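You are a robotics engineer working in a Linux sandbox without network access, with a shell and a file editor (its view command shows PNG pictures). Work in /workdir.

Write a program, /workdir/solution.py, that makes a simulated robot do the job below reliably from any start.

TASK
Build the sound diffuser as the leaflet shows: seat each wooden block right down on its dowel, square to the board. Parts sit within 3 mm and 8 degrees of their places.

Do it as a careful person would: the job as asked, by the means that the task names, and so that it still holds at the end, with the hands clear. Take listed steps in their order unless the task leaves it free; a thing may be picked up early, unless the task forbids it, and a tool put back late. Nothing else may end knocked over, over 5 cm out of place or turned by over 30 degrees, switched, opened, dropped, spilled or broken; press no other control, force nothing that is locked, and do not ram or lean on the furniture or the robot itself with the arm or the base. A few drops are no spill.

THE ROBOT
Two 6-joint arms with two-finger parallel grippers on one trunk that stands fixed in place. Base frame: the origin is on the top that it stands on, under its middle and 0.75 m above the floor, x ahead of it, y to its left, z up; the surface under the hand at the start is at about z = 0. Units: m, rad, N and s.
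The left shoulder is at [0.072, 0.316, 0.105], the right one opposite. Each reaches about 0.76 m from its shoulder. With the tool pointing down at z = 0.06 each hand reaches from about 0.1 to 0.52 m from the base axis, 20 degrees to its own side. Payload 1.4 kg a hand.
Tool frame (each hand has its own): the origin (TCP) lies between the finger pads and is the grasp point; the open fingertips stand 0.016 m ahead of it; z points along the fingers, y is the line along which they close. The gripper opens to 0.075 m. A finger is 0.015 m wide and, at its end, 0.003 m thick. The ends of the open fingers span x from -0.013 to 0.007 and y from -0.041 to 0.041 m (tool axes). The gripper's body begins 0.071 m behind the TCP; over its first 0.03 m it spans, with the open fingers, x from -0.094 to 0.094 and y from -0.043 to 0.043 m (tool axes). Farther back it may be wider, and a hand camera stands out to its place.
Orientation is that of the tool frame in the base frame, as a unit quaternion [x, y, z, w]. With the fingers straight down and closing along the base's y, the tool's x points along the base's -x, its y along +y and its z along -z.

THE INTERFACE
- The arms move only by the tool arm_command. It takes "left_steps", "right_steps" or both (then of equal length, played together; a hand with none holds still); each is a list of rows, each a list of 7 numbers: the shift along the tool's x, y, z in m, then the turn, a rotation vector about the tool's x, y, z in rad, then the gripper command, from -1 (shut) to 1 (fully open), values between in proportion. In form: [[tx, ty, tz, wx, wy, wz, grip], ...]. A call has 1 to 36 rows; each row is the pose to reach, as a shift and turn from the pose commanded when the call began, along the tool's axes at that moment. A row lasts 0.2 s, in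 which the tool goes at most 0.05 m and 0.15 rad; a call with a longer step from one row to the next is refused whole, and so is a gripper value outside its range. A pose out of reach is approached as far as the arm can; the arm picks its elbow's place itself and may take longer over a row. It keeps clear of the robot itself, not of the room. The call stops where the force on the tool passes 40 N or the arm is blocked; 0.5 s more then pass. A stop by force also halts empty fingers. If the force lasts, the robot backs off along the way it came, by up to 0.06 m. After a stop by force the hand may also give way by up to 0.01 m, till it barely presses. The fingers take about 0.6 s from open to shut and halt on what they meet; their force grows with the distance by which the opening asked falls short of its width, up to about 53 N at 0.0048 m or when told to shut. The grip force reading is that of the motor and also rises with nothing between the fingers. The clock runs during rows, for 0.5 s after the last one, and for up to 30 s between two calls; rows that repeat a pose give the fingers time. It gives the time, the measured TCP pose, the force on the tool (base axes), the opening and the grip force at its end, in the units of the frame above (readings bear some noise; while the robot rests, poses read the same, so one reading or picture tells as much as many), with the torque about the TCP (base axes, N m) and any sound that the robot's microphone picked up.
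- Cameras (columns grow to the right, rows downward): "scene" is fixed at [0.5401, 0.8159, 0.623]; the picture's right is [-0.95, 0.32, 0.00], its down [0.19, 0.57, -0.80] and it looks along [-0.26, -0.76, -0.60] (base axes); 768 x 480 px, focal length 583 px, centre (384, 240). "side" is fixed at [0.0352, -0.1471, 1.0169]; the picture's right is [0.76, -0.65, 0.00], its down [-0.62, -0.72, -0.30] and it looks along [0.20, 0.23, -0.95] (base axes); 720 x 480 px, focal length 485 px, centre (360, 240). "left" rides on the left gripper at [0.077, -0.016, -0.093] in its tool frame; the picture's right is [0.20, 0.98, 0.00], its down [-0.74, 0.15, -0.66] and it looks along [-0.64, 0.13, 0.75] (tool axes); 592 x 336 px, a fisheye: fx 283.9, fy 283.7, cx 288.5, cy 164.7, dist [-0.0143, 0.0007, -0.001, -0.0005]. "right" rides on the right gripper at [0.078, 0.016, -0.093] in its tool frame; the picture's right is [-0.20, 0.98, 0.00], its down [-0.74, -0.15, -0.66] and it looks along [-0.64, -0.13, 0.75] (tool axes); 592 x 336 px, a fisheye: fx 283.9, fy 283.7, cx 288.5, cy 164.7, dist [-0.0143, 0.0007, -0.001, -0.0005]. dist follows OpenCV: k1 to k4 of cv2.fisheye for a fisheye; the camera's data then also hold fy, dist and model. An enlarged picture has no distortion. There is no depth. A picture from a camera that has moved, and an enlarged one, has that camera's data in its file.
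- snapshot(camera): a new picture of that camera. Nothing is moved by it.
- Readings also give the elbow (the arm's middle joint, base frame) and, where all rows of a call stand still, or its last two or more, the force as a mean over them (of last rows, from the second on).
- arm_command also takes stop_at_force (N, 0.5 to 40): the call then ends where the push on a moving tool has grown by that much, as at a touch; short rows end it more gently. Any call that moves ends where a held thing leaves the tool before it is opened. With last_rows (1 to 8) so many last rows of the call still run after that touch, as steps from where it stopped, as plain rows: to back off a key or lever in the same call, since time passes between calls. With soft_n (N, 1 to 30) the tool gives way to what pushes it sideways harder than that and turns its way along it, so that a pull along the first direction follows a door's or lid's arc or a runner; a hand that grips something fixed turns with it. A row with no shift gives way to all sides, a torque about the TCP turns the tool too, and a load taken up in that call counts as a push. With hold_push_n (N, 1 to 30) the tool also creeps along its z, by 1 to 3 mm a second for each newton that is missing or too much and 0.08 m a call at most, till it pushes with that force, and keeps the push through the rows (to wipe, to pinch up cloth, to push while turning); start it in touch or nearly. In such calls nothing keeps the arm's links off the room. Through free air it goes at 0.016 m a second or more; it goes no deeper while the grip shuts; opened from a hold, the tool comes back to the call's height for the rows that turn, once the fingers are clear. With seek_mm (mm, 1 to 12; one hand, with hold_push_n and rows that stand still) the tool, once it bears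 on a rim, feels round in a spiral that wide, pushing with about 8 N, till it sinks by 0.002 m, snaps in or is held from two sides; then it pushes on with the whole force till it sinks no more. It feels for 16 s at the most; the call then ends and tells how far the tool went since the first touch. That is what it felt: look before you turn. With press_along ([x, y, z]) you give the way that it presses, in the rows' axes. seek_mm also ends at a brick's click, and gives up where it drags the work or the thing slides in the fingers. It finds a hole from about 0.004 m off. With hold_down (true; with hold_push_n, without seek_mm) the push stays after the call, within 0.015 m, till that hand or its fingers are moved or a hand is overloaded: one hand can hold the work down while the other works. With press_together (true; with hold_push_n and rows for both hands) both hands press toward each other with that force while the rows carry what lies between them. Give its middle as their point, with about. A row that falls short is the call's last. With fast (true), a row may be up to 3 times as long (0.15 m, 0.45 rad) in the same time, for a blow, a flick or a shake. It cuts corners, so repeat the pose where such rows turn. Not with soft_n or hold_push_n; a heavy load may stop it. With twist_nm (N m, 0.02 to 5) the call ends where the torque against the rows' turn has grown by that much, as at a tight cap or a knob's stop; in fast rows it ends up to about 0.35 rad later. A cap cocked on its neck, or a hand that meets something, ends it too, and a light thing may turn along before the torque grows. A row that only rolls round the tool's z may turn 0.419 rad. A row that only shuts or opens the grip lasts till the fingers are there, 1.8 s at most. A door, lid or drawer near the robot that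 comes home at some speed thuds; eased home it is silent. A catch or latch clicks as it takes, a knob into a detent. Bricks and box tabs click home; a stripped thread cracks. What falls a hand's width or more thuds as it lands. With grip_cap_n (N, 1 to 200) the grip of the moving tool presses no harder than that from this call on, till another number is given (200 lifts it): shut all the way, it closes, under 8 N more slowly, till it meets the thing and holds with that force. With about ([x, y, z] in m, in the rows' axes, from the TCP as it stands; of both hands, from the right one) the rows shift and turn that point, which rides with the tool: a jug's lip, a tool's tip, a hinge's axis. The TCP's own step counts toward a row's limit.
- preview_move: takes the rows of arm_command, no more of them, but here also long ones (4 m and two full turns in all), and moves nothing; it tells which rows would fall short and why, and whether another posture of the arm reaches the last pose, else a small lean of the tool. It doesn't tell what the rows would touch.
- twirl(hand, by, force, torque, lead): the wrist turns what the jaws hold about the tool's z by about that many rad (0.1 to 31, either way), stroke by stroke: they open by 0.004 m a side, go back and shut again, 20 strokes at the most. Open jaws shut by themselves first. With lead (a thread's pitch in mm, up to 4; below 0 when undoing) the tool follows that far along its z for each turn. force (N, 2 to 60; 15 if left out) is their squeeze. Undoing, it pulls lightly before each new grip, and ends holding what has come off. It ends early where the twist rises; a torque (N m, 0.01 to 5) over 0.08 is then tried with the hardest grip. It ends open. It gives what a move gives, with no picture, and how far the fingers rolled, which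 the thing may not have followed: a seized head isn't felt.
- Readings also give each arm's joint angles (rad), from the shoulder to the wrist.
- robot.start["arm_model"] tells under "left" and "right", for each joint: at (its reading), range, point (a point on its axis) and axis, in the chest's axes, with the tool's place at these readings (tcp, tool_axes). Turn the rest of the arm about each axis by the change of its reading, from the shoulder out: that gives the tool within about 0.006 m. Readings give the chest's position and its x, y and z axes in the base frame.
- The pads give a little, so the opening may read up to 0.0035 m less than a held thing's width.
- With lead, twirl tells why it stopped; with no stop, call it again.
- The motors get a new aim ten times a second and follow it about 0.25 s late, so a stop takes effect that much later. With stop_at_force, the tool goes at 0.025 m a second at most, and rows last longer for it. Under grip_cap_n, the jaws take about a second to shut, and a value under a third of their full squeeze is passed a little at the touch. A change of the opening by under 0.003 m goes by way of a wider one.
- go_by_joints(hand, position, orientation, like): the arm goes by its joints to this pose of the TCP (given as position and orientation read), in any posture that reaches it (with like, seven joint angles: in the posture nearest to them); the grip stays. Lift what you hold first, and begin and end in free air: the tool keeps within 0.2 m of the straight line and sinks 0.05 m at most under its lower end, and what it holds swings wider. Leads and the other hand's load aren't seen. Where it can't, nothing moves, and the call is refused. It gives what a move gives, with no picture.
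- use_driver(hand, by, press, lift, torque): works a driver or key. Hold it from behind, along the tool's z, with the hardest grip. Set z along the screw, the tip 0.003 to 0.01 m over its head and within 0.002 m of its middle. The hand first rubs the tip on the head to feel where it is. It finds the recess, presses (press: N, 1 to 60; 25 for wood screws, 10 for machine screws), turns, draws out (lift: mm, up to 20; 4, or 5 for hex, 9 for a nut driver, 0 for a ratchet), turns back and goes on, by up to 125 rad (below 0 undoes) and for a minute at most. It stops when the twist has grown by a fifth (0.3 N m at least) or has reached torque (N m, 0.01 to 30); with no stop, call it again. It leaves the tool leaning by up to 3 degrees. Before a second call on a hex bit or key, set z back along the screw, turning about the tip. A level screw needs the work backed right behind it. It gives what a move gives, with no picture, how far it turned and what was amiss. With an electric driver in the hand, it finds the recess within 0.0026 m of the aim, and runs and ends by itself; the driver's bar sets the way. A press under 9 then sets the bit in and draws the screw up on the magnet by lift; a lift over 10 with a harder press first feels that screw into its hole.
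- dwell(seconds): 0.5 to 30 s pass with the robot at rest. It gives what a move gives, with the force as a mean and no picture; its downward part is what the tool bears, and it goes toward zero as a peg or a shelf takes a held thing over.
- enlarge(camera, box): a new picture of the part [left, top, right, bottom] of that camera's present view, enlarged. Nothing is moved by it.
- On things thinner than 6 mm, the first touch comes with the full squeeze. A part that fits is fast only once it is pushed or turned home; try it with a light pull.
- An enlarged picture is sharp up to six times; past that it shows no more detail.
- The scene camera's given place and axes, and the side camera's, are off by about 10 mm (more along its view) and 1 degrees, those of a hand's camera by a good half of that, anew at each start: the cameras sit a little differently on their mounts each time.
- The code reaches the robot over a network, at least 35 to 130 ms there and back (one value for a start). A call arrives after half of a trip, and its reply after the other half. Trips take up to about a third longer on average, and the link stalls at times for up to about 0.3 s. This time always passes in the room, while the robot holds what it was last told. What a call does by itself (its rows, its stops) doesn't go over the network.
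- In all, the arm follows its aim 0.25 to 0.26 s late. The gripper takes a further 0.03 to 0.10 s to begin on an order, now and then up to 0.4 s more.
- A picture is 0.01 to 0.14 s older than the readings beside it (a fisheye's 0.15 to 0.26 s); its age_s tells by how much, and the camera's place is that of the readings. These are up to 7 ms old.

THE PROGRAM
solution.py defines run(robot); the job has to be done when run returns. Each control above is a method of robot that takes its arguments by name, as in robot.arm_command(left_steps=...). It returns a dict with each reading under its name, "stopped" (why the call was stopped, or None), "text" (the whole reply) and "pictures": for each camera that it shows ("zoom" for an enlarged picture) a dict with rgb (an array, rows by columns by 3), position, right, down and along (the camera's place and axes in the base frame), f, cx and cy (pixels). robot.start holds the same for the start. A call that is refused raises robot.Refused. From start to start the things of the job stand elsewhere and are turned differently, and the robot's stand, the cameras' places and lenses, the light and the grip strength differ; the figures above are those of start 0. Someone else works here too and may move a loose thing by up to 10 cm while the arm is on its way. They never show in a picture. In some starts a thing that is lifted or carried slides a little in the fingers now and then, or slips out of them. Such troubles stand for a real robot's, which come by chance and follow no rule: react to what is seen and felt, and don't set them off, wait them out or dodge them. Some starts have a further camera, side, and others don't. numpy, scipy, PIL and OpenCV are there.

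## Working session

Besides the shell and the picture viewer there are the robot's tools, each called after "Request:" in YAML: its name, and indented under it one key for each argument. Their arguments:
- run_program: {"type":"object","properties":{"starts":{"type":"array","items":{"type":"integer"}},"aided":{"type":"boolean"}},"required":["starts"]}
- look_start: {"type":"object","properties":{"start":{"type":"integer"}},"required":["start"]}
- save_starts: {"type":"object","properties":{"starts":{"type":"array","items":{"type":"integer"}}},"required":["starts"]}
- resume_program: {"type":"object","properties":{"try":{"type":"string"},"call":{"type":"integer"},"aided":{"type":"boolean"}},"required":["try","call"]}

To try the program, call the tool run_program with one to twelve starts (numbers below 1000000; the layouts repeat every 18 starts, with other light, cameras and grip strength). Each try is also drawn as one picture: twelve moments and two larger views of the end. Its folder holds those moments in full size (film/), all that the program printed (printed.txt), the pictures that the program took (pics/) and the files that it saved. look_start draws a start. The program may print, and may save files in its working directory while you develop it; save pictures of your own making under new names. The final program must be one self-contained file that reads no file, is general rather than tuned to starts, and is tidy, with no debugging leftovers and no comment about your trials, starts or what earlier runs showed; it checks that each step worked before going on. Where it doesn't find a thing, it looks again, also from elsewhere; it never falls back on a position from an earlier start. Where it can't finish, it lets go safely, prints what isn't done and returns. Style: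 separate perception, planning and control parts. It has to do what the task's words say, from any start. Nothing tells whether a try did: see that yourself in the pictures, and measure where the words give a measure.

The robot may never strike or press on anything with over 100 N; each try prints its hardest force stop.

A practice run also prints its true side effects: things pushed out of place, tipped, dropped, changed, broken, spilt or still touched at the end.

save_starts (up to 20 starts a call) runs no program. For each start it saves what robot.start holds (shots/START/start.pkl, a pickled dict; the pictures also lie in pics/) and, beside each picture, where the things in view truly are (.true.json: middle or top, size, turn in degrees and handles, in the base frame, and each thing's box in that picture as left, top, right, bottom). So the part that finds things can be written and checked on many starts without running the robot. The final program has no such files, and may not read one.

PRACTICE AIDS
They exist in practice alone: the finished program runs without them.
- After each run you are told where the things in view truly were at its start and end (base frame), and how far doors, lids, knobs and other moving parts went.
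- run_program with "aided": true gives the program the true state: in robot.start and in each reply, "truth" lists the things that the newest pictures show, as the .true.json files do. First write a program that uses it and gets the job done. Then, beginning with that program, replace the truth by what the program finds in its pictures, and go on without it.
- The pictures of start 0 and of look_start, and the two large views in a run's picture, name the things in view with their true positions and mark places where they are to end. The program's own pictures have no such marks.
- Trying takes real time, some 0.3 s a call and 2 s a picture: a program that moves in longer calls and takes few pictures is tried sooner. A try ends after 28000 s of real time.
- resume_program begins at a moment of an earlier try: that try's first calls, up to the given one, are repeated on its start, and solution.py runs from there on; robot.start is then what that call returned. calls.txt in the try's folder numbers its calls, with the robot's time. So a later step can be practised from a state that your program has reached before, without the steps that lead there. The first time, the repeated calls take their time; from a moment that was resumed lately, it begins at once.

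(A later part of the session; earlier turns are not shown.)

View /workdir/runs/031_start96/film.png

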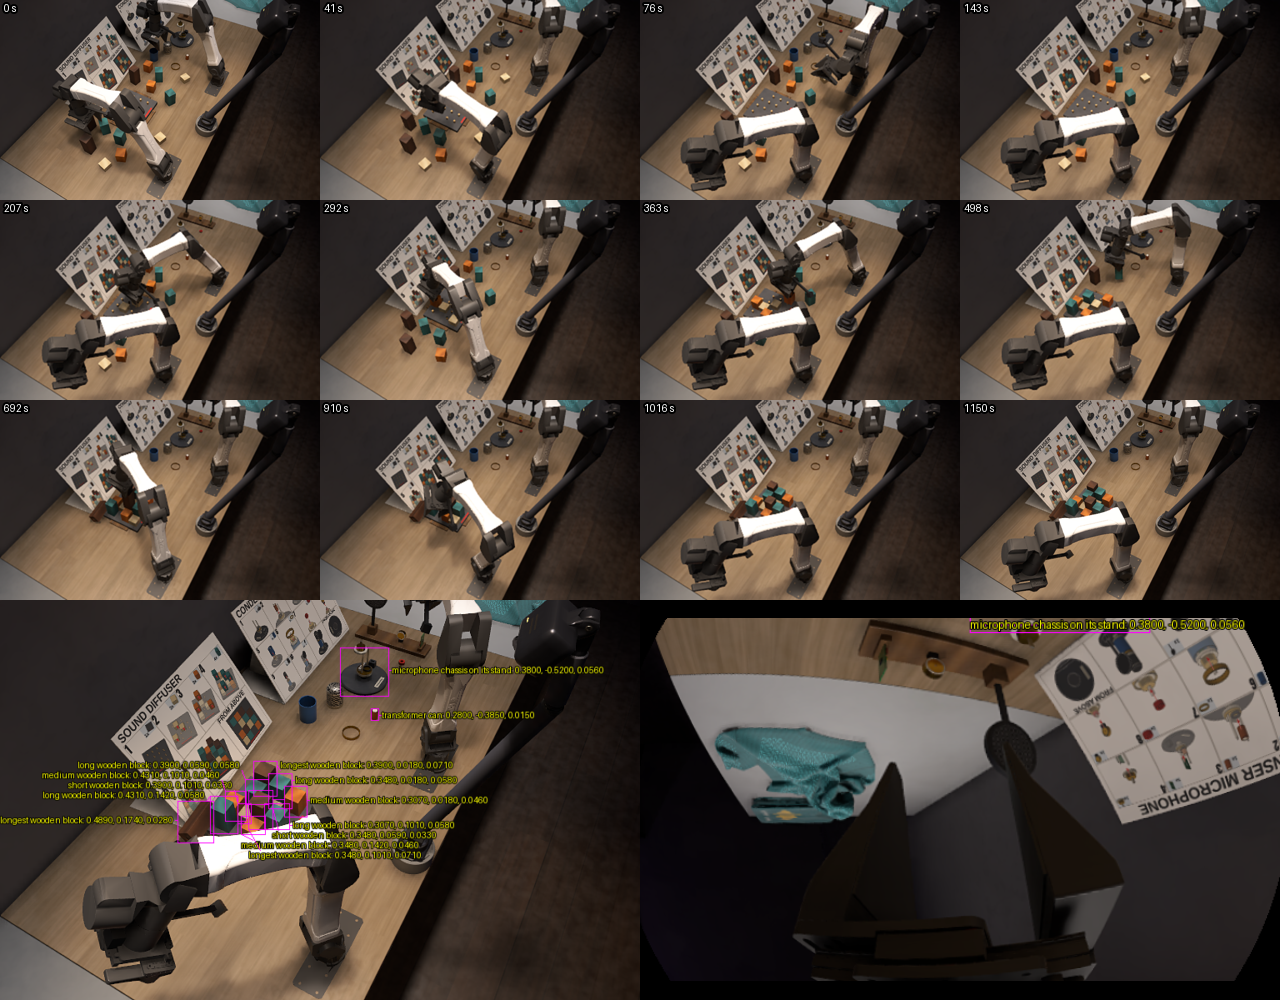

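```bash
cd /workdir && md5sum solution.py tmp/final_v1.py && wc -l parts/*.py && cat parts/45_choosing.py
```

```text
c1f475de41839067fbb499a3e868498a  solution.py
c1f475de41839067fbb499a3e868498a  tmp/final_v1.py
    36 parts/00_head.py
   125 parts/10_geometry.py
   153 parts/15_arm_model.py
   348 parts/20_edges.py
   433 parts/30_finding.py
   192 parts/35_room.py
   136 parts/37_eyes.py
   181 parts/40_planning.py
   216 parts/45_choosing.py
   168 parts/50_control.py
   336 parts/60_job.py
  2324 total


# ======================================================================================
# Planning: which block goes where next, and in which hand
# ======================================================================================

DETOUR = 5.0  # the strain that is worth setting a block down and gripping it anew
TILT_STRAINS = 0.5 * ((TILTS[:, None] - 0.3) / 0.4) ** 2
MIDDLE = np.array([0.24, 0.0])  # a part of the table that both hands reach well


def gap_to(block, poses, others):
    """The gap between a block at each of these poses and the nearest of some other blocks."""
    points = carry(poses, box_skin(block.half))
    return np.min([box_distance(other.pose, other.half, points).min(1) for other in others]
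                  + [np.ones(len(poses))], axis=0)


def way_in(room, block, cell):
    """Three shifts from a seat: a roomy gate, a stop beside the neighbours, and a stop right over it; or None.

    The block comes down a little aside, away from its neighbours, as low as they let it.
    """
    seat = room.board.seat(cell, block.length)
    neighbours = [other for other in room.blocks if other is not block and norm(other.pose[:2, 3] - seat[:2, 3]) < 0.09]
    if gap_to(block, seat[None], neighbours)[0] < -0.004:
        return None
    rises = np.arange(DOWEL_CLEAR, 0.13, 0.005)
    options = []
    for x, y in itertools.product((-1, 0, 1), repeat=2):
        aside = seat[:3, :3] @ [x, y, 0]
        near, far = (gap_to(block, shifted(seat, np.outer(rises, UP) + size * aside), neighbours)
                     for size in (0.004, 0.012))
        stop = max(np.flatnonzero(near < 0.0045), default=-1) + 1
        roomy = [(k, 0.012) for k in range(stop + 3, len(rises)) if (far[stop:] > 0.0045).all() and far[k] > 0.011]
        roomy += [(k, 0.004) for k in range(stop + 3, len(rises)) if near[k] > 0.011]
        if roomy:
            gate, size = min(roomy)
            options.append((3 * stop + gate + 0.1 * norm(aside), rises[gate] * UP + size * aside,
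                            rises[stop] * UP + 0.004 * aside, rises[stop] * UP))
    return min(options, key=lambda option: option[0])[1:] if options else None


class Move:
    """One block taken by one hand and set down again, on a cell of the board or on the table."""

    def __init__(self, strain, arm, block, grip, goal, cell=None):
        self.strain, self.arm, self.block, self.grip, self.goal, self.cell = strain, arm, block, grip, goal, cell


def easiest(moves):
    return min((move for move in moves if np.isfinite(move.strain)), key=lambda move: move.strain, default=None)


class Chooser:
    """Weighs grips for taking and for setting down. Strains come as arrays by attitude and quarter turn."""

    def __init__(self, room, arms):
        self.room, self.arms = room, arms
        self.unseats = False  # whether seated blocks may be taken off again to get at a fallen one
        self.shunted = []

    def handling(self, arm, tools, *without):
        """The strain of coming to each of these poses, of shutting the fingers there and of lifting a block."""
        wide, shut = (Space(self.room, arm, opening, without=without) for opening in (OPEN, WIDTH))
        stops = ((wide, tools), (wide, backed(tools, HOVER / 2)), (wide, backed(tools, HOVER)),
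                 (shut, tools), (shut, shifted(tools, UP * LIFT)))
        strain = np.zeros(tools.shape[:-2])
        for space, stop in stops:
            able = np.isfinite(strain)
            if able.any():
                strain[able] = np.maximum(strain[able], space.strain(stop[able], least=0.002))
        return strain

    def taking(self, arm, block, pose, *without):
        strain = self.handling(arm, pose @ grips_on(block), block, *without)
        return strain + TILT_STRAINS if block.stands else strain

    def can_take(self, block, onward=(0, 0), without=()):
        """Whether a hand can grip the block in an attitude whose onward strain, given by hand, is finite."""
        return any(np.isfinite(self.taking(arm, block, block.pose, *without).min(1) + strains).any()
                   for arm, strains in zip(self.arms, onward))

    def seating(self, arm, block, cell):
        tools, shifts = self.room.board.seat(cell, block.length) @ grips_on(block), way_in(self.room, block, cell)
        if shifts is None:
            return np.full(tools.shape[:2], np.inf)
        stops = [tools, backed(tools, HOVER / 2)] + [shifted(tools, shift) for shift in shifts]
        return Space(self.room, arm, AJAR, without=(block,)).strain(np.array(stops), wanted=0.009).max(0) + TILT_STRAINS

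    @staticmethod
    def join(arm, block, taking, setting, goal, cell=None):
        """The least strained move with one attitude at both ends."""
        total = taking.min(1) + setting.min(1)
        attitude = total.argmin()
        quarter = taking[attitude].argmin()
        goal = goal @ QUARTERS[setting[attitude].argmin() - quarter]
        return Move(total[attitude], arm, block, grips_on(block)[attitude, quarter], goal, cell)

    def next_move(self, kind):
        """A move that stands a fallen block up, seats one of this kind, or gets one nearer to that; or None."""
        for block in self.room.loose():
            move = None if block.stands else self.righting(block)
            if move is not None:
                return move
        blocks = [block for block in self.room.loose(kind) if block.stands]
        move = self.seating_move(blocks, self.room.open_cells(kind))
        return move or next(filter(None, map(self.making_room, blocks)), None)

    def seating_move(self, blocks, cells):
        """The first move of the easiest way to share these blocks out to these cells; or None."""
        if not blocks:
            return None
        taking = {(arm, block): self.taking(arm, block, block.pose) for arm in self.arms for block in blocks}
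        seating = {(arm, cell): self.seating(arm, blocks[0], cell) for arm in self.arms for cell in cells}
        moves = {(block, cell): min((self.join(arm, block, taking[arm, block], seating[arm, cell],
                                               self.room.board.seat(cell, block.length), cell) for arm in self.arms),
                                    key=lambda move: move.strain) for block in blocks for cell in cells}
        pairs = min((list(zip(blocks, order)) for order in itertools.permutations(cells)),
                    key=lambda pairs: sum(min(moves[pair].strain, 2 * DETOUR) for pair in pairs))
        for block, cell in sorted(pairs, key=lambda pair: (moves[pair].strain > DETOUR, pair[1][0])):
            options = [moves[block, cell]]
            if options[0].strain > DETOUR:
                options += self.relays(block, taking, {arm: seating[arm, cell] for arm in self.arms})
            if easiest(options):
                return easiest(options)
        return None

    def spots(self, block, near, count, room=0.045):
        """Places on the table with so much room round them, a spread of those nearest to a point."""
        places = table_grid(0.02, (0.14, 0.46, -0.45, 0.55)).reshape(-1, 3) + UP * 0.01
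        gaps = np.min([box_distance(*box, places) for box in self.room.boxes(block)]
                      + [self.room.vague_distance(places) - 0.015], axis=0)
        worth = 3 * np.minimum(gaps, room + 0.035) - np.linalg.norm(places[:, :2] - near, axis=1)
        worth[gaps < room] = -np.inf
        found = []
        while len(found) < count and np.isfinite(worth.max()):
            found.append(places[worth.argmax(), :2])
            worth[np.linalg.norm(places[:, :2] - found[-1], axis=1) < 0.05] = -np.inf
        return found

    def standing_poses(self, block, near, count, yaws=(0, np.pi / 4)):
        return [upright([*spot, block.length / 2], yaw) for spot in self.spots(block, near, count) for yaw in yaws]

    def resting_poses(self, block, near):
        """Free poses for the block on the table, standing and lying, turned every way."""
        yaws = np.arange(12) * np.pi / 6
        lying = [upright([*spot, WIDTH / 2], yaw) @ frame(turn([0, np.pi / 2, 0]))
                 for spot in self.spots(block, near, 6, norm(block.half[1:]) + 0.017) for yaw in yaws]
        return np.array(self.standing_poses(block, near, 8, yaws) + lying).reshape(-1, 4, 4)

    def righting(self, block, depth=2):
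        """A move that stands a block on the table, lays it so that a hand then can, or makes room for that; or None."""
        grips, rests = grips_on(block), self.resting_poses(block, (MIDDLE + block.pose[:2, 3]) / 2)
        standing = rests[:, 2, 2] > 0.5
        if not standing.any():
            return None
        setting = {arm: np.array([self.handling(arm, rests @ grip, block) for grip in grips[:, 0]])
                   for arm in self.arms}
        onward = np.min([strain + strain[:, standing].min(1, keepdims=True) for strain in setting.values()],
                        axis=(0, 1))
        onward = np.where(standing, 0, onward + 2.0)
        moves = []
        for arm in self.arms:
            taking = self.taking(arm, block, block.pose)
            total = taking.min(1, keepdims=True) + setting[arm] + onward
            attitude, rest = np.unravel_index(total.argmin(), total.shape)
            quarter = taking[attitude].argmin()
            moves.append(Move(total.min(), arm, block, grips[attitude, quarter], rests[rest] @ QUARTERS[-quarter]))
        return easiest(moves) or self.making_room(block, [(setting[arm] + onward).min(1) for arm in self.arms], depth)

    def setting_down(self, arm):
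        """A move that puts the held block on the table as it is gripped, standing if it can be; or None."""
        rests = self.resting_poses(arm.held, (arm.pose[:2, 3] + arm.linkage.base) / 2 + [0.05, 0])
        if not len(rests):
            return None
        goals = (rests[:, None] @ QUARTERS).reshape(-1, 4, 4)
        strains = self.handling(arm, goals @ arm.grip) + DETOUR * (goals[:, 2, 2] < 0.5)
        strains += np.linalg.norm(goals[:, :2, 3] - arm.pose[:2, 3], axis=1)
        return easiest([Move(strains.min(), arm, arm.held, arm.grip, goals[strains.argmin()])])

    def relays(self, block, taking, seating):
        """Moves to spots on the table from which a hand can then seat the block."""
        moves = []
        for spot in self.standing_poses(block, MIDDLE, 8):
            there = {arm: self.taking(arm, block, spot) for arm in self.arms}
            onward = min((there[arm].min(1) + seating[arm].min(1)).min() for arm in self.arms)
            for arm in self.arms:
                moves.append(self.join(arm, block, taking[arm, block], there[arm], spot))
                moves[-1].strain += onward + 2.0
        return moves

    def making_room(self, block, onward=(0, 0), depth=2):
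        """A move that takes away one of the fewest blocks that keep the hands off this one; or None."""
        gaps = {other: norm(other.pose[:2, 3] - block.pose[:2, 3]) for other in self.room.bodies(block)[1:]
                if self.shunted.count(other) < 2 and (other.cell is None or self.unseats)}
        near = [other for other in gaps if gaps[other] < 0.18]
        if depth == 0 or self.can_take(block, onward) or not self.can_take(block, onward, near):
            return None
        for other in sorted(near, key=lambda other: (other.cell is None, -gaps[other])):
            if self.can_take(block, onward, [each for each in near if each is not other]):
                near.remove(other)
        for other in sorted(near, key=lambda other: -other.top[2]):
            move = self.shunting(other, block) if other.stands else self.righting(other, depth - 1)
            if move is not None:
                self.shunted.append(move.block)
                return move
        return None

    def shunting(self, block, away_from):
        """A move that stands a standing block elsewhere, away from another; or None."""
        spots = [spot for spot in self.standing_poses(block, MIDDLE, 12)
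                 if norm(spot[:2, 3] - away_from.pose[:2, 3]) > 0.16]
        taking = {arm: self.taking(arm, block, block.pose) for arm in self.arms}
        return easiest(self.join(arm, block, taking[arm], self.taking(arm, block, spot), spot)
                       for arm in self.arms for spot in spots)
```

```bash
cd /workdir && cat parts/40_planning.py
```

```text
# ======================================================================================
# Planning: grips, ways through the room, and places to look from
# ======================================================================================

PAD = np.array([-0.001, 0.0, 0.007])  # the middle of what the pads touch, in the tool frame
PAD_DEPTH = 0.009  # so far below a block's top the fingertips stay over the next shorter kind
TILTS = np.radians([-30, -20, -10, 0, 10, 18, 26, 34, 41, 47])
FINGERS_DOWN = np.diag([-1.0, 1.0, -1.0])
QUARTERS = frame(turn(np.outer(np.arange(4) * np.pi / 2, UP)))
OPEN, AJAR = 0.058, 0.049
HOVER, LIFT = 0.05, 0.025
TURRET = np.array([0.045, 0.045, 0.07])  # half the size of a box round an arm's foot
PARKED_ELBOW = np.array([0.08, 0.08, 0.12])  # and of one round its elbow when it is out of the way
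DOWEL_CLEAR = DOWEL_TOP - BOARD_TOP + 0.005  # so far above its seat a block passes over the dowel


def pointing(position, heading, tilt):
    """The tool with its fingers down, then tilted so that their tips lead in the heading's direction."""
    return frame(turn(UP * heading) @ turn([0, -tilt, 0]) @ FINGERS_DOWN, position)


def grips_on(block):
    """The tool's poses in the block's frame, by attitude and quarter turn: from above for a block that
    stands, else from all round with the camera to either side."""
    if block.stands:
        tools = [pointing(UP * (block.length / 2 - PAD_DEPTH), 0, tilt) for tilt in TILTS]
    else:
        inner = block.half - 0.011
        tools = [pointing(np.zeros(3), 0, tilt) @ upright(np.zeros(3), roll)
                 for tilt in np.linspace(0, np.pi, 25) for roll in (0, np.pi)]
        if block.length < WIDTH:  # by its two ends as well
            tools += [frame(turn([np.pi / 2, 0, 0])) @ tool for tool in tools[:24]]
        tools = [shifted(tool, np.clip(-0.1 * tool[:3, 2], -inner, inner)) for tool in tools]
    return QUARTERS @ np.array(tools)[:, None] @ frame(position=-PAD)


def backed(tool, distance):
    return tool @ upright(-UP * distance)


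def crowding(clearance, wanted):
    return (np.maximum(wanted - clearance, 0) / wanted) ** 2


class Space:
    """The room as one arm finds it, with a given opening and load."""

    def __init__(self, room, arm, opening, load=None, grip=None, without=(), other_balls=()):
        self.room, self.arm = room, arm
        self.shape = gripper_balls(opening, SIDES[arm.side])
        if load is not None:
            skin = carry(inverse(grip), box_skin(load.half))
            self.shape = np.vstack([self.shape, np.column_stack([skin, np.zeros(len(skin))])])
        self.turrets = [(upright([*each.linkage.base, TURRET[2]]), TURRET) for each in (arm, arm.other)]
        self.boxes = room.boxes(*without) + self.turrets + [(upright([*arm.other.linkage.base, 0.32]), PARKED_ELBOW)]
        self.boxes += [(upright(ball[:3]), np.full(3, 0.8 * ball[3])) for ball in other_balls if ball[3] > 0.025]

    def clearances(self, angles):
        """For each posture: the gap to the known things and the table, and the gap to what is known less
        well, which is the clutter and how near the robot lets the gripper come to its upper arm and the turrets."""
        tools, joints, _ = self.arm.linkage.forward(angles)
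        upper_arm = balls_along(joints[:, 1], joints[:, 2], 8, 0.063)[:, :, None]
        bulk = self.shape[self.shape[:, 3] > 0.012]
        own_gaps = np.linalg.norm(carry(tools, bulk[:, :3])[:, None] - upper_arm[..., :3], axis=3)
        own_gaps -= bulk[:, 3] + upper_arm[..., 3]
        tools = nudged(tools, self.arm.calibration.error(angles))
        forearm = balls_along(joints[:, 2], joints[:, 3], 5, 0.045)
        points = np.concatenate([carry(tools, self.shape[:, :3]), forearm[..., :3]], 1)
        radii = np.broadcast_to(np.r_[self.shape[:, 3], forearm[0, :, 3]], points.shape[:2])
        gaps = np.minimum(points[..., 2] - radii, 0.04)
        for pose, half in self.boxes:
            reach = np.abs(pose[:3, :3]) @ half + 0.04
            near = np.ones(gaps.shape, bool)
            for axis in range(3):
                near &= np.abs(points[..., axis] - pose[axis, 3]) < reach[axis] + radii
            if near.any():
                gaps[near] = np.minimum(gaps[near], box_distance(pose, half, points[near]) - radii[near])
        vague = np.min([box_distance(*box, points) - 0.02 for box in self.turrets]
                       + [self.room.vague_distance(points)], axis=0)
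        return gaps.min(1), np.minimum((vague - radii).min(1), own_gaps.min((1, 2)))

    def postures(self, tools):
        return self.arm.linkage.solve(self.arm.calibration.read(tools))

    def strain(self, tools, wanted=0.012, least=0.001):
        """How unwelcome each pose of the tool is; infinite where it cannot be taken."""
        angles = self.postures(tools.reshape(-1, 4, 4))
        slack = self.arm.linkage.slack(angles)
        strain = np.full(len(angles), np.inf)
        able = slack > 0.03
        if able.any():
            gap, clutter_gap = self.clearances(angles[able])
            strain[able] = np.where(gap < least, np.inf, 2 * crowding(slack[able], 0.15) + 2 * crowding(gap, wanted)
                                    + np.minimum(crowding(clutter_gap, 0.015), 6))
        blame = np.zeros(len(angles))
        for mishap in self.arm.mishaps:
            twists = twist_between(mishap, tools.reshape(-1, 4, 4)) / np.repeat([0.03, 0.4], 3)
            blame += np.exp(-(twists ** 2).sum(1))
        return np.where(blame > self.arm.patience, np.inf, strain + 3 * blame).reshape(tools.shape[:-2])

    def toll(self, start, end, length, least):
        gap, clutter_gap = self.clearances(start + np.outer(np.linspace(0, 1, int(length / 0.012) + 3), end - start))
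        if gap.min() < least:
            return np.inf
        return length * (25 * crowding(gap, 0.022).mean() + 6 * crowding(clutter_gap, 0.02).mean())

    def waypoints(self, ends):
        """Free postures above the two ends of a way, and some all round."""
        chance = np.random.default_rng(0)
        found = []
        for tool in nudged(self.arm.linkage.forward(ends)[0], self.arm.calibration.error(ends)):
            outward = unit(np.r_[tool[:2, 3] - self.arm.linkage.base, 0])
            twists = [np.r_[UP * rise, np.cross(outward, UP) * tilt]
                      for rise in (0.03, 0.06, 0.09, 0.12, 0.15) for tilt in (0, 0.25, 0.5)]
            twists += [np.r_[chance.uniform([-0.07, -0.07, 0.01], [0.07, 0.07, 0.16]),
                             np.cross(outward, UP) * chance.uniform(0, 0.6)] for _ in range(16)]
            found.append(self.postures(nudged(tool, np.array(twists))))
        found.append(self.postures(np.array([
            pointing([*self.arm.linkage.base + out * np.array([np.cos(way), np.sin(way)]), height], way, 0.65)
            for way in np.arange(-1.6, 1.7, 0.4) for out, height in ((0.24, 0.27), (0.36, 0.25))])))
        found = np.vstack(found)
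        found = found[self.arm.linkage.slack(found) > 0.04]
        return found[self.clearances(found)[0] > 0.008]

    def routes(self, start, goal):
        """Lists of postures that lead from one to the other, straight in the joints between them, best first."""
        ends = np.array([start, goal])
        least = min(0.005, self.clearances(ends)[0].min() - 0.001)
        nodes = np.vstack([ends, self.waypoints(ends)])
        lengths = np.linalg.norm((nodes[:, None] - nodes) * [0.35, 0.35, 0.3, 0.2, 0.15, 0.1], axis=2)
        costs, tried = 1.3 * lengths + 0.08, np.zeros(lengths.shape, bool)
        for attempt in range(400):
            usable = np.where(tried | (attempt % 80 < 79), costs, np.inf)
            totals, previous = dijkstra(usable, indices=1, return_predecessors=True)
            if np.isinf(totals[0]):
                continue
            path = [0]
            while path[-1] != 1:
                path.append(previous[path[-1]])
            untried = [(a, b) for a, b in zip(path, path[1:]) if not tried[a, b]]
            if not untried:
                yield nodes[path]
                costs[path[:-1], path[1:]] = costs[path[1:], path[:-1]] = np.inf
                costs[path[1:-1]] += 1
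            for a, b in untried:
                tried[a, b] = tried[b, a] = True
                costs[a, b] = costs[b, a] = lengths[a, b] + 0.05 + self.toll(nodes[a], nodes[b], lengths[a, b], least)


def high_postures(arm):
    """A spread of postures well above the table, on the arm's own side, with the camera looking down."""
    linkage = arm.linkage
    angles = np.random.default_rng(0).uniform(*(linkage.limits + [0.12, -0.12]).T, (60000, 6))
    tools = np.concatenate([linkage.forward(some)[0] for some in np.array_split(angles, 12)])
    x, y, z = tools[:, :3, 3].T
    out = np.linalg.norm(tools[:, :2, 3] - linkage.base, axis=1)
    return angles[(x > 0.14) & (x < 0.42) & (y * SIDES[arm.side] > 0) & (out > 0.16) & (out < 0.4) & (z > 0.18)
                  & (z < 0.33) & (tools[:, 2, 2] < -0.35) & ((tools @ arm.mount)[:, 2, 2] < -0.3)
                  & (linkage.slack(angles) > 0.1) & (np.abs(angles[:, 0]) < 1.7)]


def viewpoints(room, arm, points, count):
    """Postures from which the hand's camera together sees the points best."""
    need = np.ones(len(points))
    gap, clutter_gap = Space(room, arm, OPEN).clearances(arm.lookouts)
    angles = arm.lookouts[(gap > 0.035) & (clutter_gap > 0.03)]
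    cameras = nudged(arm.linkage.forward(angles)[0], arm.calibration.error(angles)) @ arm.mount
    local = carry(inverse(cameras), points)
    distance = np.linalg.norm(local, axis=2)
    steep = (cameras[:, None, 2, 3] - points[:, 2]) / distance
    worth = arm.blank.shows(arm.blank.pixels(local), 20) * steep * np.minimum(0.33 / distance, 1)
    worth *= np.exp(-0.04 * np.linalg.norm(angles - arm.angles, axis=1))[:, None]
    chosen = []
    for _ in range(min(count, len(angles))):
        best = (worth @ need).argmax()
        chosen.append(angles[best])
        need *= 1 - 0.75 * worth[best]
        worth[np.linalg.norm(cameras[:, :3, 3] - cameras[best, :3, 3], axis=1) < 0.05] = 0
    return chosen
```

```bash
cd /workdir && cat parts/60_job.py
```

```text
# ======================================================================================
# The job
# ======================================================================================


class Job:
    """Surveys the table, then takes stock and makes one move, round after round, till the blocks are seated."""

    MOST_ROUNDS = 90
    TABLE = table_grid(0.04, (0.06, 0.58, -0.42, 0.56)).reshape(-1, 3) + UP * 0.03

    def __init__(self, robot):
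        readings = dict(robot.start)
        self.arms = [Arm(robot, side, readings) for side in SIDES]
        self.arms[0].other, self.arms[1].other = self.arms[::-1]
        self.room = Room()
        self.eyes = Eyes(robot, self.room, self.arms)
        self.chooser = Chooser(self.room, self.arms)
        self.sweeps, self.balks, self.redone = 0, 0, []

    # ---- Getting about

    def space(self, arm):
        return Space(self.room, arm, max(arm.opening, arm.asked_opening), arm.held, arm.grip, (), arm.other.balls())

    def go(self, arm, posture, *onward):
        """Go to a posture, provided that the arm can also go on from there to the further ones."""
        for route in itertools.islice(self.space(arm).routes(arm.angles, posture), 4):
            if arm.can_follow(np.array([*route, *onward])):
                return arm.follow(route)
        raise Setback(f"there is no free way for the {arm.side} arm")

    def go_to(self, arm, *tools):
        self.go(arm, *arm.linkage.solve(arm.calibration.read(np.array(tools))))

    def park(self, arm):
        """Turn the arm outward, with its upper arm upright over its foot."""
        heading = 0.9 * SIDES[arm.side]
        place = arm.linkage.base + 0.32 * np.array([np.cos(heading), np.sin(heading)])
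        rest = arm.linkage.solve(pointing([*place, 0.26], heading, 0.6))
        if norm(arm.angles - rest) > 0.1:
            self.go(arm, rest)

    def tour(self, arm, postures):
        """Visit postures in turn, pausing at each; one that cannot be got to is left out."""
        self.park(arm.other)
        arm.asked_opening = OPEN
        for posture in postures:
            try:
                self.go(arm, posture)
            except Setback as setback:
                print(setback)
            else:
                yield posture

    # ---- Looking round

    def survey(self):
        """Find where the hands' cameras sit, the board and the blocks, from further places if need be."""
        for arm in self.arms:
            arm.asked_opening = OPEN
            outward = unit(np.r_[arm.read[:2, 3] - arm.linkage.base, 0])
            arm.slide(nudged(arm.pose, np.r_[UP * 0.07, np.cross(outward, UP) * 0.45]), pace=0.02)
            self.park(arm)
        parts = self.TABLE, self.TABLE[self.TABLE[:, 1] > -0.08], self.TABLE[self.TABLE[:, 1] < 0.22]
        fixed_views = [(name, self.eyes.fixed_view(name, part)) for name in self.eyes.fixed for part in parts]
        taken = {arm: [] for arm in self.arms}
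        for done in (0, 5, 10):
            for arm in self.arms:
                points = self.TABLE[self.TABLE[:, 1] * SIDES[arm.side] > -0.25]
                postures = viewpoints(self.room, arm, points, done + 5)[done:]
                for _ in self.tour(arm, sorted(postures, key=lambda angles: angles[5])):
                    taken[arm].append((arm.read, self.eyes.hand_view(arm).picture))
                self.park(arm)
            mounts = [find_mount([picture for _, picture in taken[arm]], arm.mount, arm.opening) for arm in self.arms]
            if all(mount is not None for mount in mounts):
                for arm, mount in zip(self.arms, mounts):
                    arm.mount = mount
                hand_views = [(arm, read, arm.view_of(picture, read))
                              for arm in self.arms for read, picture in taken[arm]]
                if self.eyes.take_in([entry for entry in fixed_views if entry[1] is not None], hand_views):
                    return
        raise Setback("the pictures do not show the board and the fingers")

    def search(self, points, found, count, attempt):
        """Look at some points, with the fixed cameras and with each hand from so many places, which differ
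        from one attempt to the next, till `found` says so."""
        self.eyes.glance(points)
        views = []
        for arm in sorted(self.arms, key=lambda arm: norm(arm.linkage.base - points[:, :2].mean(0))):
            if found():
                return
            views.append(self.eyes.look(arm))
            for _ in self.tour(arm, viewpoints(self.room, arm, points, attempt * count)[-count:]):
                views.append(self.eyes.look(arm))
                if found():
                    return
            self.park(arm)
            self.room.seek([view for view in views if view is not None] + self.eyes.glance(points), points)

    def find_lost(self):
        """Search round where each lost block was. One that is not near there counts as missing."""
        for block in self.room.lost():
            for reach in 0.12, 0.2:
                if block.lost and block.searches < 4:
                    round_it = table_grid(reach / 3, (-reach, 1.1 * reach) * 2).reshape(-1, 3)
                    block.searches += 1
                    self.search(round_it + [*block.pose[:2, 3], 0.02], lambda: not block.lost, 3, block.searches)
            if block.lost and block.cell is None:
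                self.room.blocks.remove(block)
            block.lost = False

    def sweep(self):
        """Search the whole table for the missing blocks."""
        self.sweeps += 1
        self.search(self.TABLE, lambda: not self.room.missing(), 4, self.sweeps)

    def inspect(self):
        """Measure the seated blocks anew, from above."""
        tops = np.array([block.top for block in self.room.seated().values()])
        for block in self.room.seated().values():
            block.doubt = doubt([0.0005, 0.0005, 0.001], [0.3, 0.3, 3])
        arm = min(self.arms, key=lambda arm: norm(arm.linkage.base - tops[:, :2].mean(0)))
        for _ in self.tour(arm, viewpoints(self.room, arm, tops, 2)):
            self.eyes.look(arm)

    # ---- Taking and setting down

    def take(self, move):
        """Grip and lift a block. False if it is no longer as it was."""
        arm, block = move.arm, move.block
        planned = block.pose
        self.park(arm.other)
        arm.asked_opening = OPEN
        self.go_to(arm, backed(planned @ move.grip, HOVER), planned @ move.grip)
        for distance in (0.55 * HOVER, 0.0, None):
            block.loosen(0.003, 4)
            self.eyes.look(arm)
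            if block.lost:
                raise Setback(f"the {block.kind} block is not where it was")
            twist = twist_between(planned, block.pose)
            if norm(twist[:3]) > 0.012 or norm(twist[3:]) > 0.15:
                return False
            stopped = distance is not None and arm.slide(backed(block.pose @ move.grip, distance), stop_at_force=15)
            if stopped:
                raise Setback(f"the {arm.side} hand did not get to the {block.kind} block: {stopped}")
        arm.settle(block.pose @ move.grip, 0.0012)
        arm.span = 2 * np.abs(move.grip[:3, 1]) @ block.half
        arm.set_opening(0.0)
        if not arm.grips:
            raise Setback(f"the {arm.side} hand did not get the {block.kind} block")
        self.room.hand_out(block)
        arm.held, arm.grip = block, inverse(block.pose) @ arm.pose
        arm.first_grip = arm.grip = shifted(arm.grip, -arm.grip[:3, 1] * (arm.grip[:3, 1] @ arm.grip[:3, 3]))
        self.eyes.look(arm)
        arm.first_grip = arm.grip
        self.lift(arm)
        return True

    def lift(self, arm):
        """Raise the held block straight up, to where it has room on all sides if that can be had."""
        tools = shifted(arm.pose, np.outer(np.arange(LIFT, 0.14, 0.01), UP))
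        space = self.space(arm)
        angles = space.postures(tools)
        gaps = np.where(arm.linkage.slack(angles) > 0.02, space.clearances(angles)[0], -1)
        arm.slide(tools[np.minimum(gaps, 0.008).argmax()], pace=0.008)

    def line_up(self, arm, pose):
        """Bring the held block's foot to where it is in this pose, until a picture shows it there."""
        foot = -UP * arm.held.length / 2
        for _ in range(3):
            arm.settle(pose @ arm.grip, 0.0007, carry(inverse(arm.grip), foot))
            self.eyes.look(arm)
            if arm.miss(pose @ arm.grip, carry(inverse(arm.grip), foot)) < 0.0009:
                return

    def lower(self, arm, pose, pace):
        """Lower the held block to a pose, or till it meets something. Gives how far above it that leaves it."""
        arm.slide(pose @ arm.grip, pace, stop_at_force=15)
        return (arm.pose @ inverse(arm.grip))[2, 3] - pose[2, 3]

    def seat(self, move):
        arm, goal = move.arm, move.goal
        shifts = way_in(self.room, move.block, move.cell)
        if shifts is None:
            raise Setback(f"something is in the way of the {move.block.kind} block")
        gate, beside, over = shifts
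        self.go_to(arm, shifted(goal, gate) @ arm.grip)
        self.eyes.look(arm)
        arm.settle(shifted(goal, gate) @ arm.grip, 0.003)
        if self.lower(arm, shifted(goal, beside), 0.005) > 0.006:
            raise Setback(f"the {move.block.kind} block met something on its way in")
        for trial in (0, 0), (0, 0), (1, 0), (-1, 0), (0, 1), (0, -1):
            aside = 0.0015 * np.array([*trial, 0])
            self.line_up(arm, shifted(goal, over + aside))
            if over[2] > DOWEL_CLEAR + 0.001:
                if self.lower(arm, shifted(goal, UP * DOWEL_CLEAR + aside), 0.004) > over[2] - DOWEL_CLEAR - 0.008:
                    continue
                over = UP * DOWEL_CLEAR
                self.line_up(arm, shifted(goal, over + aside))
            left = self.lower(arm, shifted(goal, aside - UP * 0.004), 0.002) - 0.004
            if 0.0015 < left < 0.011:
                left = self.lower(arm, shifted(goal, -UP * 0.005), 0.002) - 0.005
            if left < 0.0015:
                return self.let_go(arm, move.cell)
        raise Setback(f"the {move.block.kind} block does not go onto its dowel")

    def put_down(self, move):
        """Set the held block on the table. After balking at three spots, let it go from as low as it gets."""
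        arm, goal = move.arm, move.goal
        self.go_to(arm, shifted(goal, UP * LIFT) @ arm.grip, goal @ arm.grip)
        self.eyes.look(arm)
        for start, end, pace in (LIFT, 0.005, 0.005), (0.005, -0.002, 0.002):
            arm.settle(shifted(goal, UP * start) @ arm.grip, 0.002)
            if all(self.lower(arm, shifted(goal, UP * end), pace) > 0.006 for _ in range(2)):
                self.balks += 1
                if self.balks < 4:
                    raise Setback(f"the {move.block.kind} block did not get down to the table")
                break
        self.let_go(arm)

    def let_go(self, arm, cell=None):
        """Open the fingers, back away and look at how the block was left."""
        arm.relax()
        block = arm.held
        block.pose, block.cell = arm.pose @ inverse(arm.grip), cell
        if cell is None:
            block.pose = block.at_rest
            block.loosen(0.005, 6)
        else:
            square = yaw_of(block.pose) - yaw_of(self.room.board.pose)
            block.pose = self.room.board.seat(cell, block.length) @ upright(np.zeros(3), square)
            block.doubt = doubt([0.0005, 0.0005, 0.001], [0.3, 0.3, 2])
        arm.held, self.balks = None, 0
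        self.room.take_back(block)
        arm.set_opening(AJAR)
        arm.slide(backed(arm.pose, 0.7 * HOVER))
        self.eyes.look(arm)

    def carry_out(self, move):
        aim = move.block.pose @ move.grip
        try:
            if self.take(move):
                aim = move.goal @ move.grip
                (self.put_down if move.cell is None else self.seat)(move)
        except Setback:
            if move.arm.held is None or move.arm.grips:
                move.arm.mishaps.append(aim)
            raise

    def free_hand(self, arm):
        """Get a hand empty and clear of things."""
        block = arm.held
        if block is not None and arm.grips:
            self.lift(arm)
            self.eyes.look(arm)
            move = self.chooser.setting_down(arm)
            if move is None:
                raise Setback(f"there is no room to put the {block.kind} block down")
            arm.mishaps.append(move.goal @ move.grip)
            self.put_down(move)
            arm.mishaps.pop()
            return
        if block is not None:
            block.pose = upright([*(arm.pose @ inverse(arm.grip))[:2, 3], block.length / 2])
            block.lost, block.proven, arm.held = True, False, None
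            self.room.take_back(block)
        if arm.asked_opening < AJAR:
            arm.set_opening(AJAR)
        if self.space(arm).clearances(arm.angles[None])[0][0] < 0.012:
            arm.slide(backed(arm.pose, 0.7 * HOVER))

    # ---- The whole

    def take_stock(self):
        """Empty the hands, find what is lost, and count a crooked block as loose if it can be done again."""
        for arm in self.arms:
            self.free_hand(arm)
        self.find_lost()
        if self.room.missing() and not self.sweeps:
            self.sweep()
        for block in self.room.crooked():
            if self.redone.count(block.cell) < 2 and self.chooser.can_take(block):
                self.redone.append(block.cell)
                block.cell = None

    def build(self):
        inspected = False
        for _ in range(self.MOST_ROUNDS):
            try:
                self.take_stock()
                kind = next((kind for kind in LENGTHS if self.room.open_cells(kind)), None)
                move = kind and self.chooser.next_move(kind)
                if move:
                    inspected = False
                    self.carry_out(move)
                elif kind is None and not inspected:
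                    inspected = True
                    self.inspect()
                elif kind and self.room.in_doubt(kind) and self.sweeps < 5:
                    self.room.forget_unproven(kind)
                    self.sweep()
                elif kind and any(arm.patience < min(len(arm.mishaps), 5) for arm in self.arms):
                    for arm in self.arms:
                        arm.patience += 1
                elif kind and not self.chooser.unseats:
                    self.chooser.unseats = True
                else:
                    return
            except Setback as setback:
                print(setback)

    def finish(self):
        """Leave the hands empty and clear, and tell what is not done."""
        for step, arm in itertools.product((self.free_hand, self.free_hand, self.park), self.arms):
            try:
                step(arm)
            except Setback as setback:
                print(setback)
        faults = [f"no {kind} block in row {i + 1}, column {j + 1}"
                  for kind in LENGTHS for i, j in self.room.open_cells(kind)]
        faults += [f"the {block.kind} block in row {block.cell[0] + 1}, column {block.cell[1] + 1} sits crooked"
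                   for block in self.room.crooked()]
        print("Not done: " + "; ".join(faults) + "." if faults else "All thirteen blocks are seated.")


def run(robot):
    job = Job(robot)
    try:
        job.survey()
        job.build()
    except Setback as setback:
        print(setback)
    job.finish()
```

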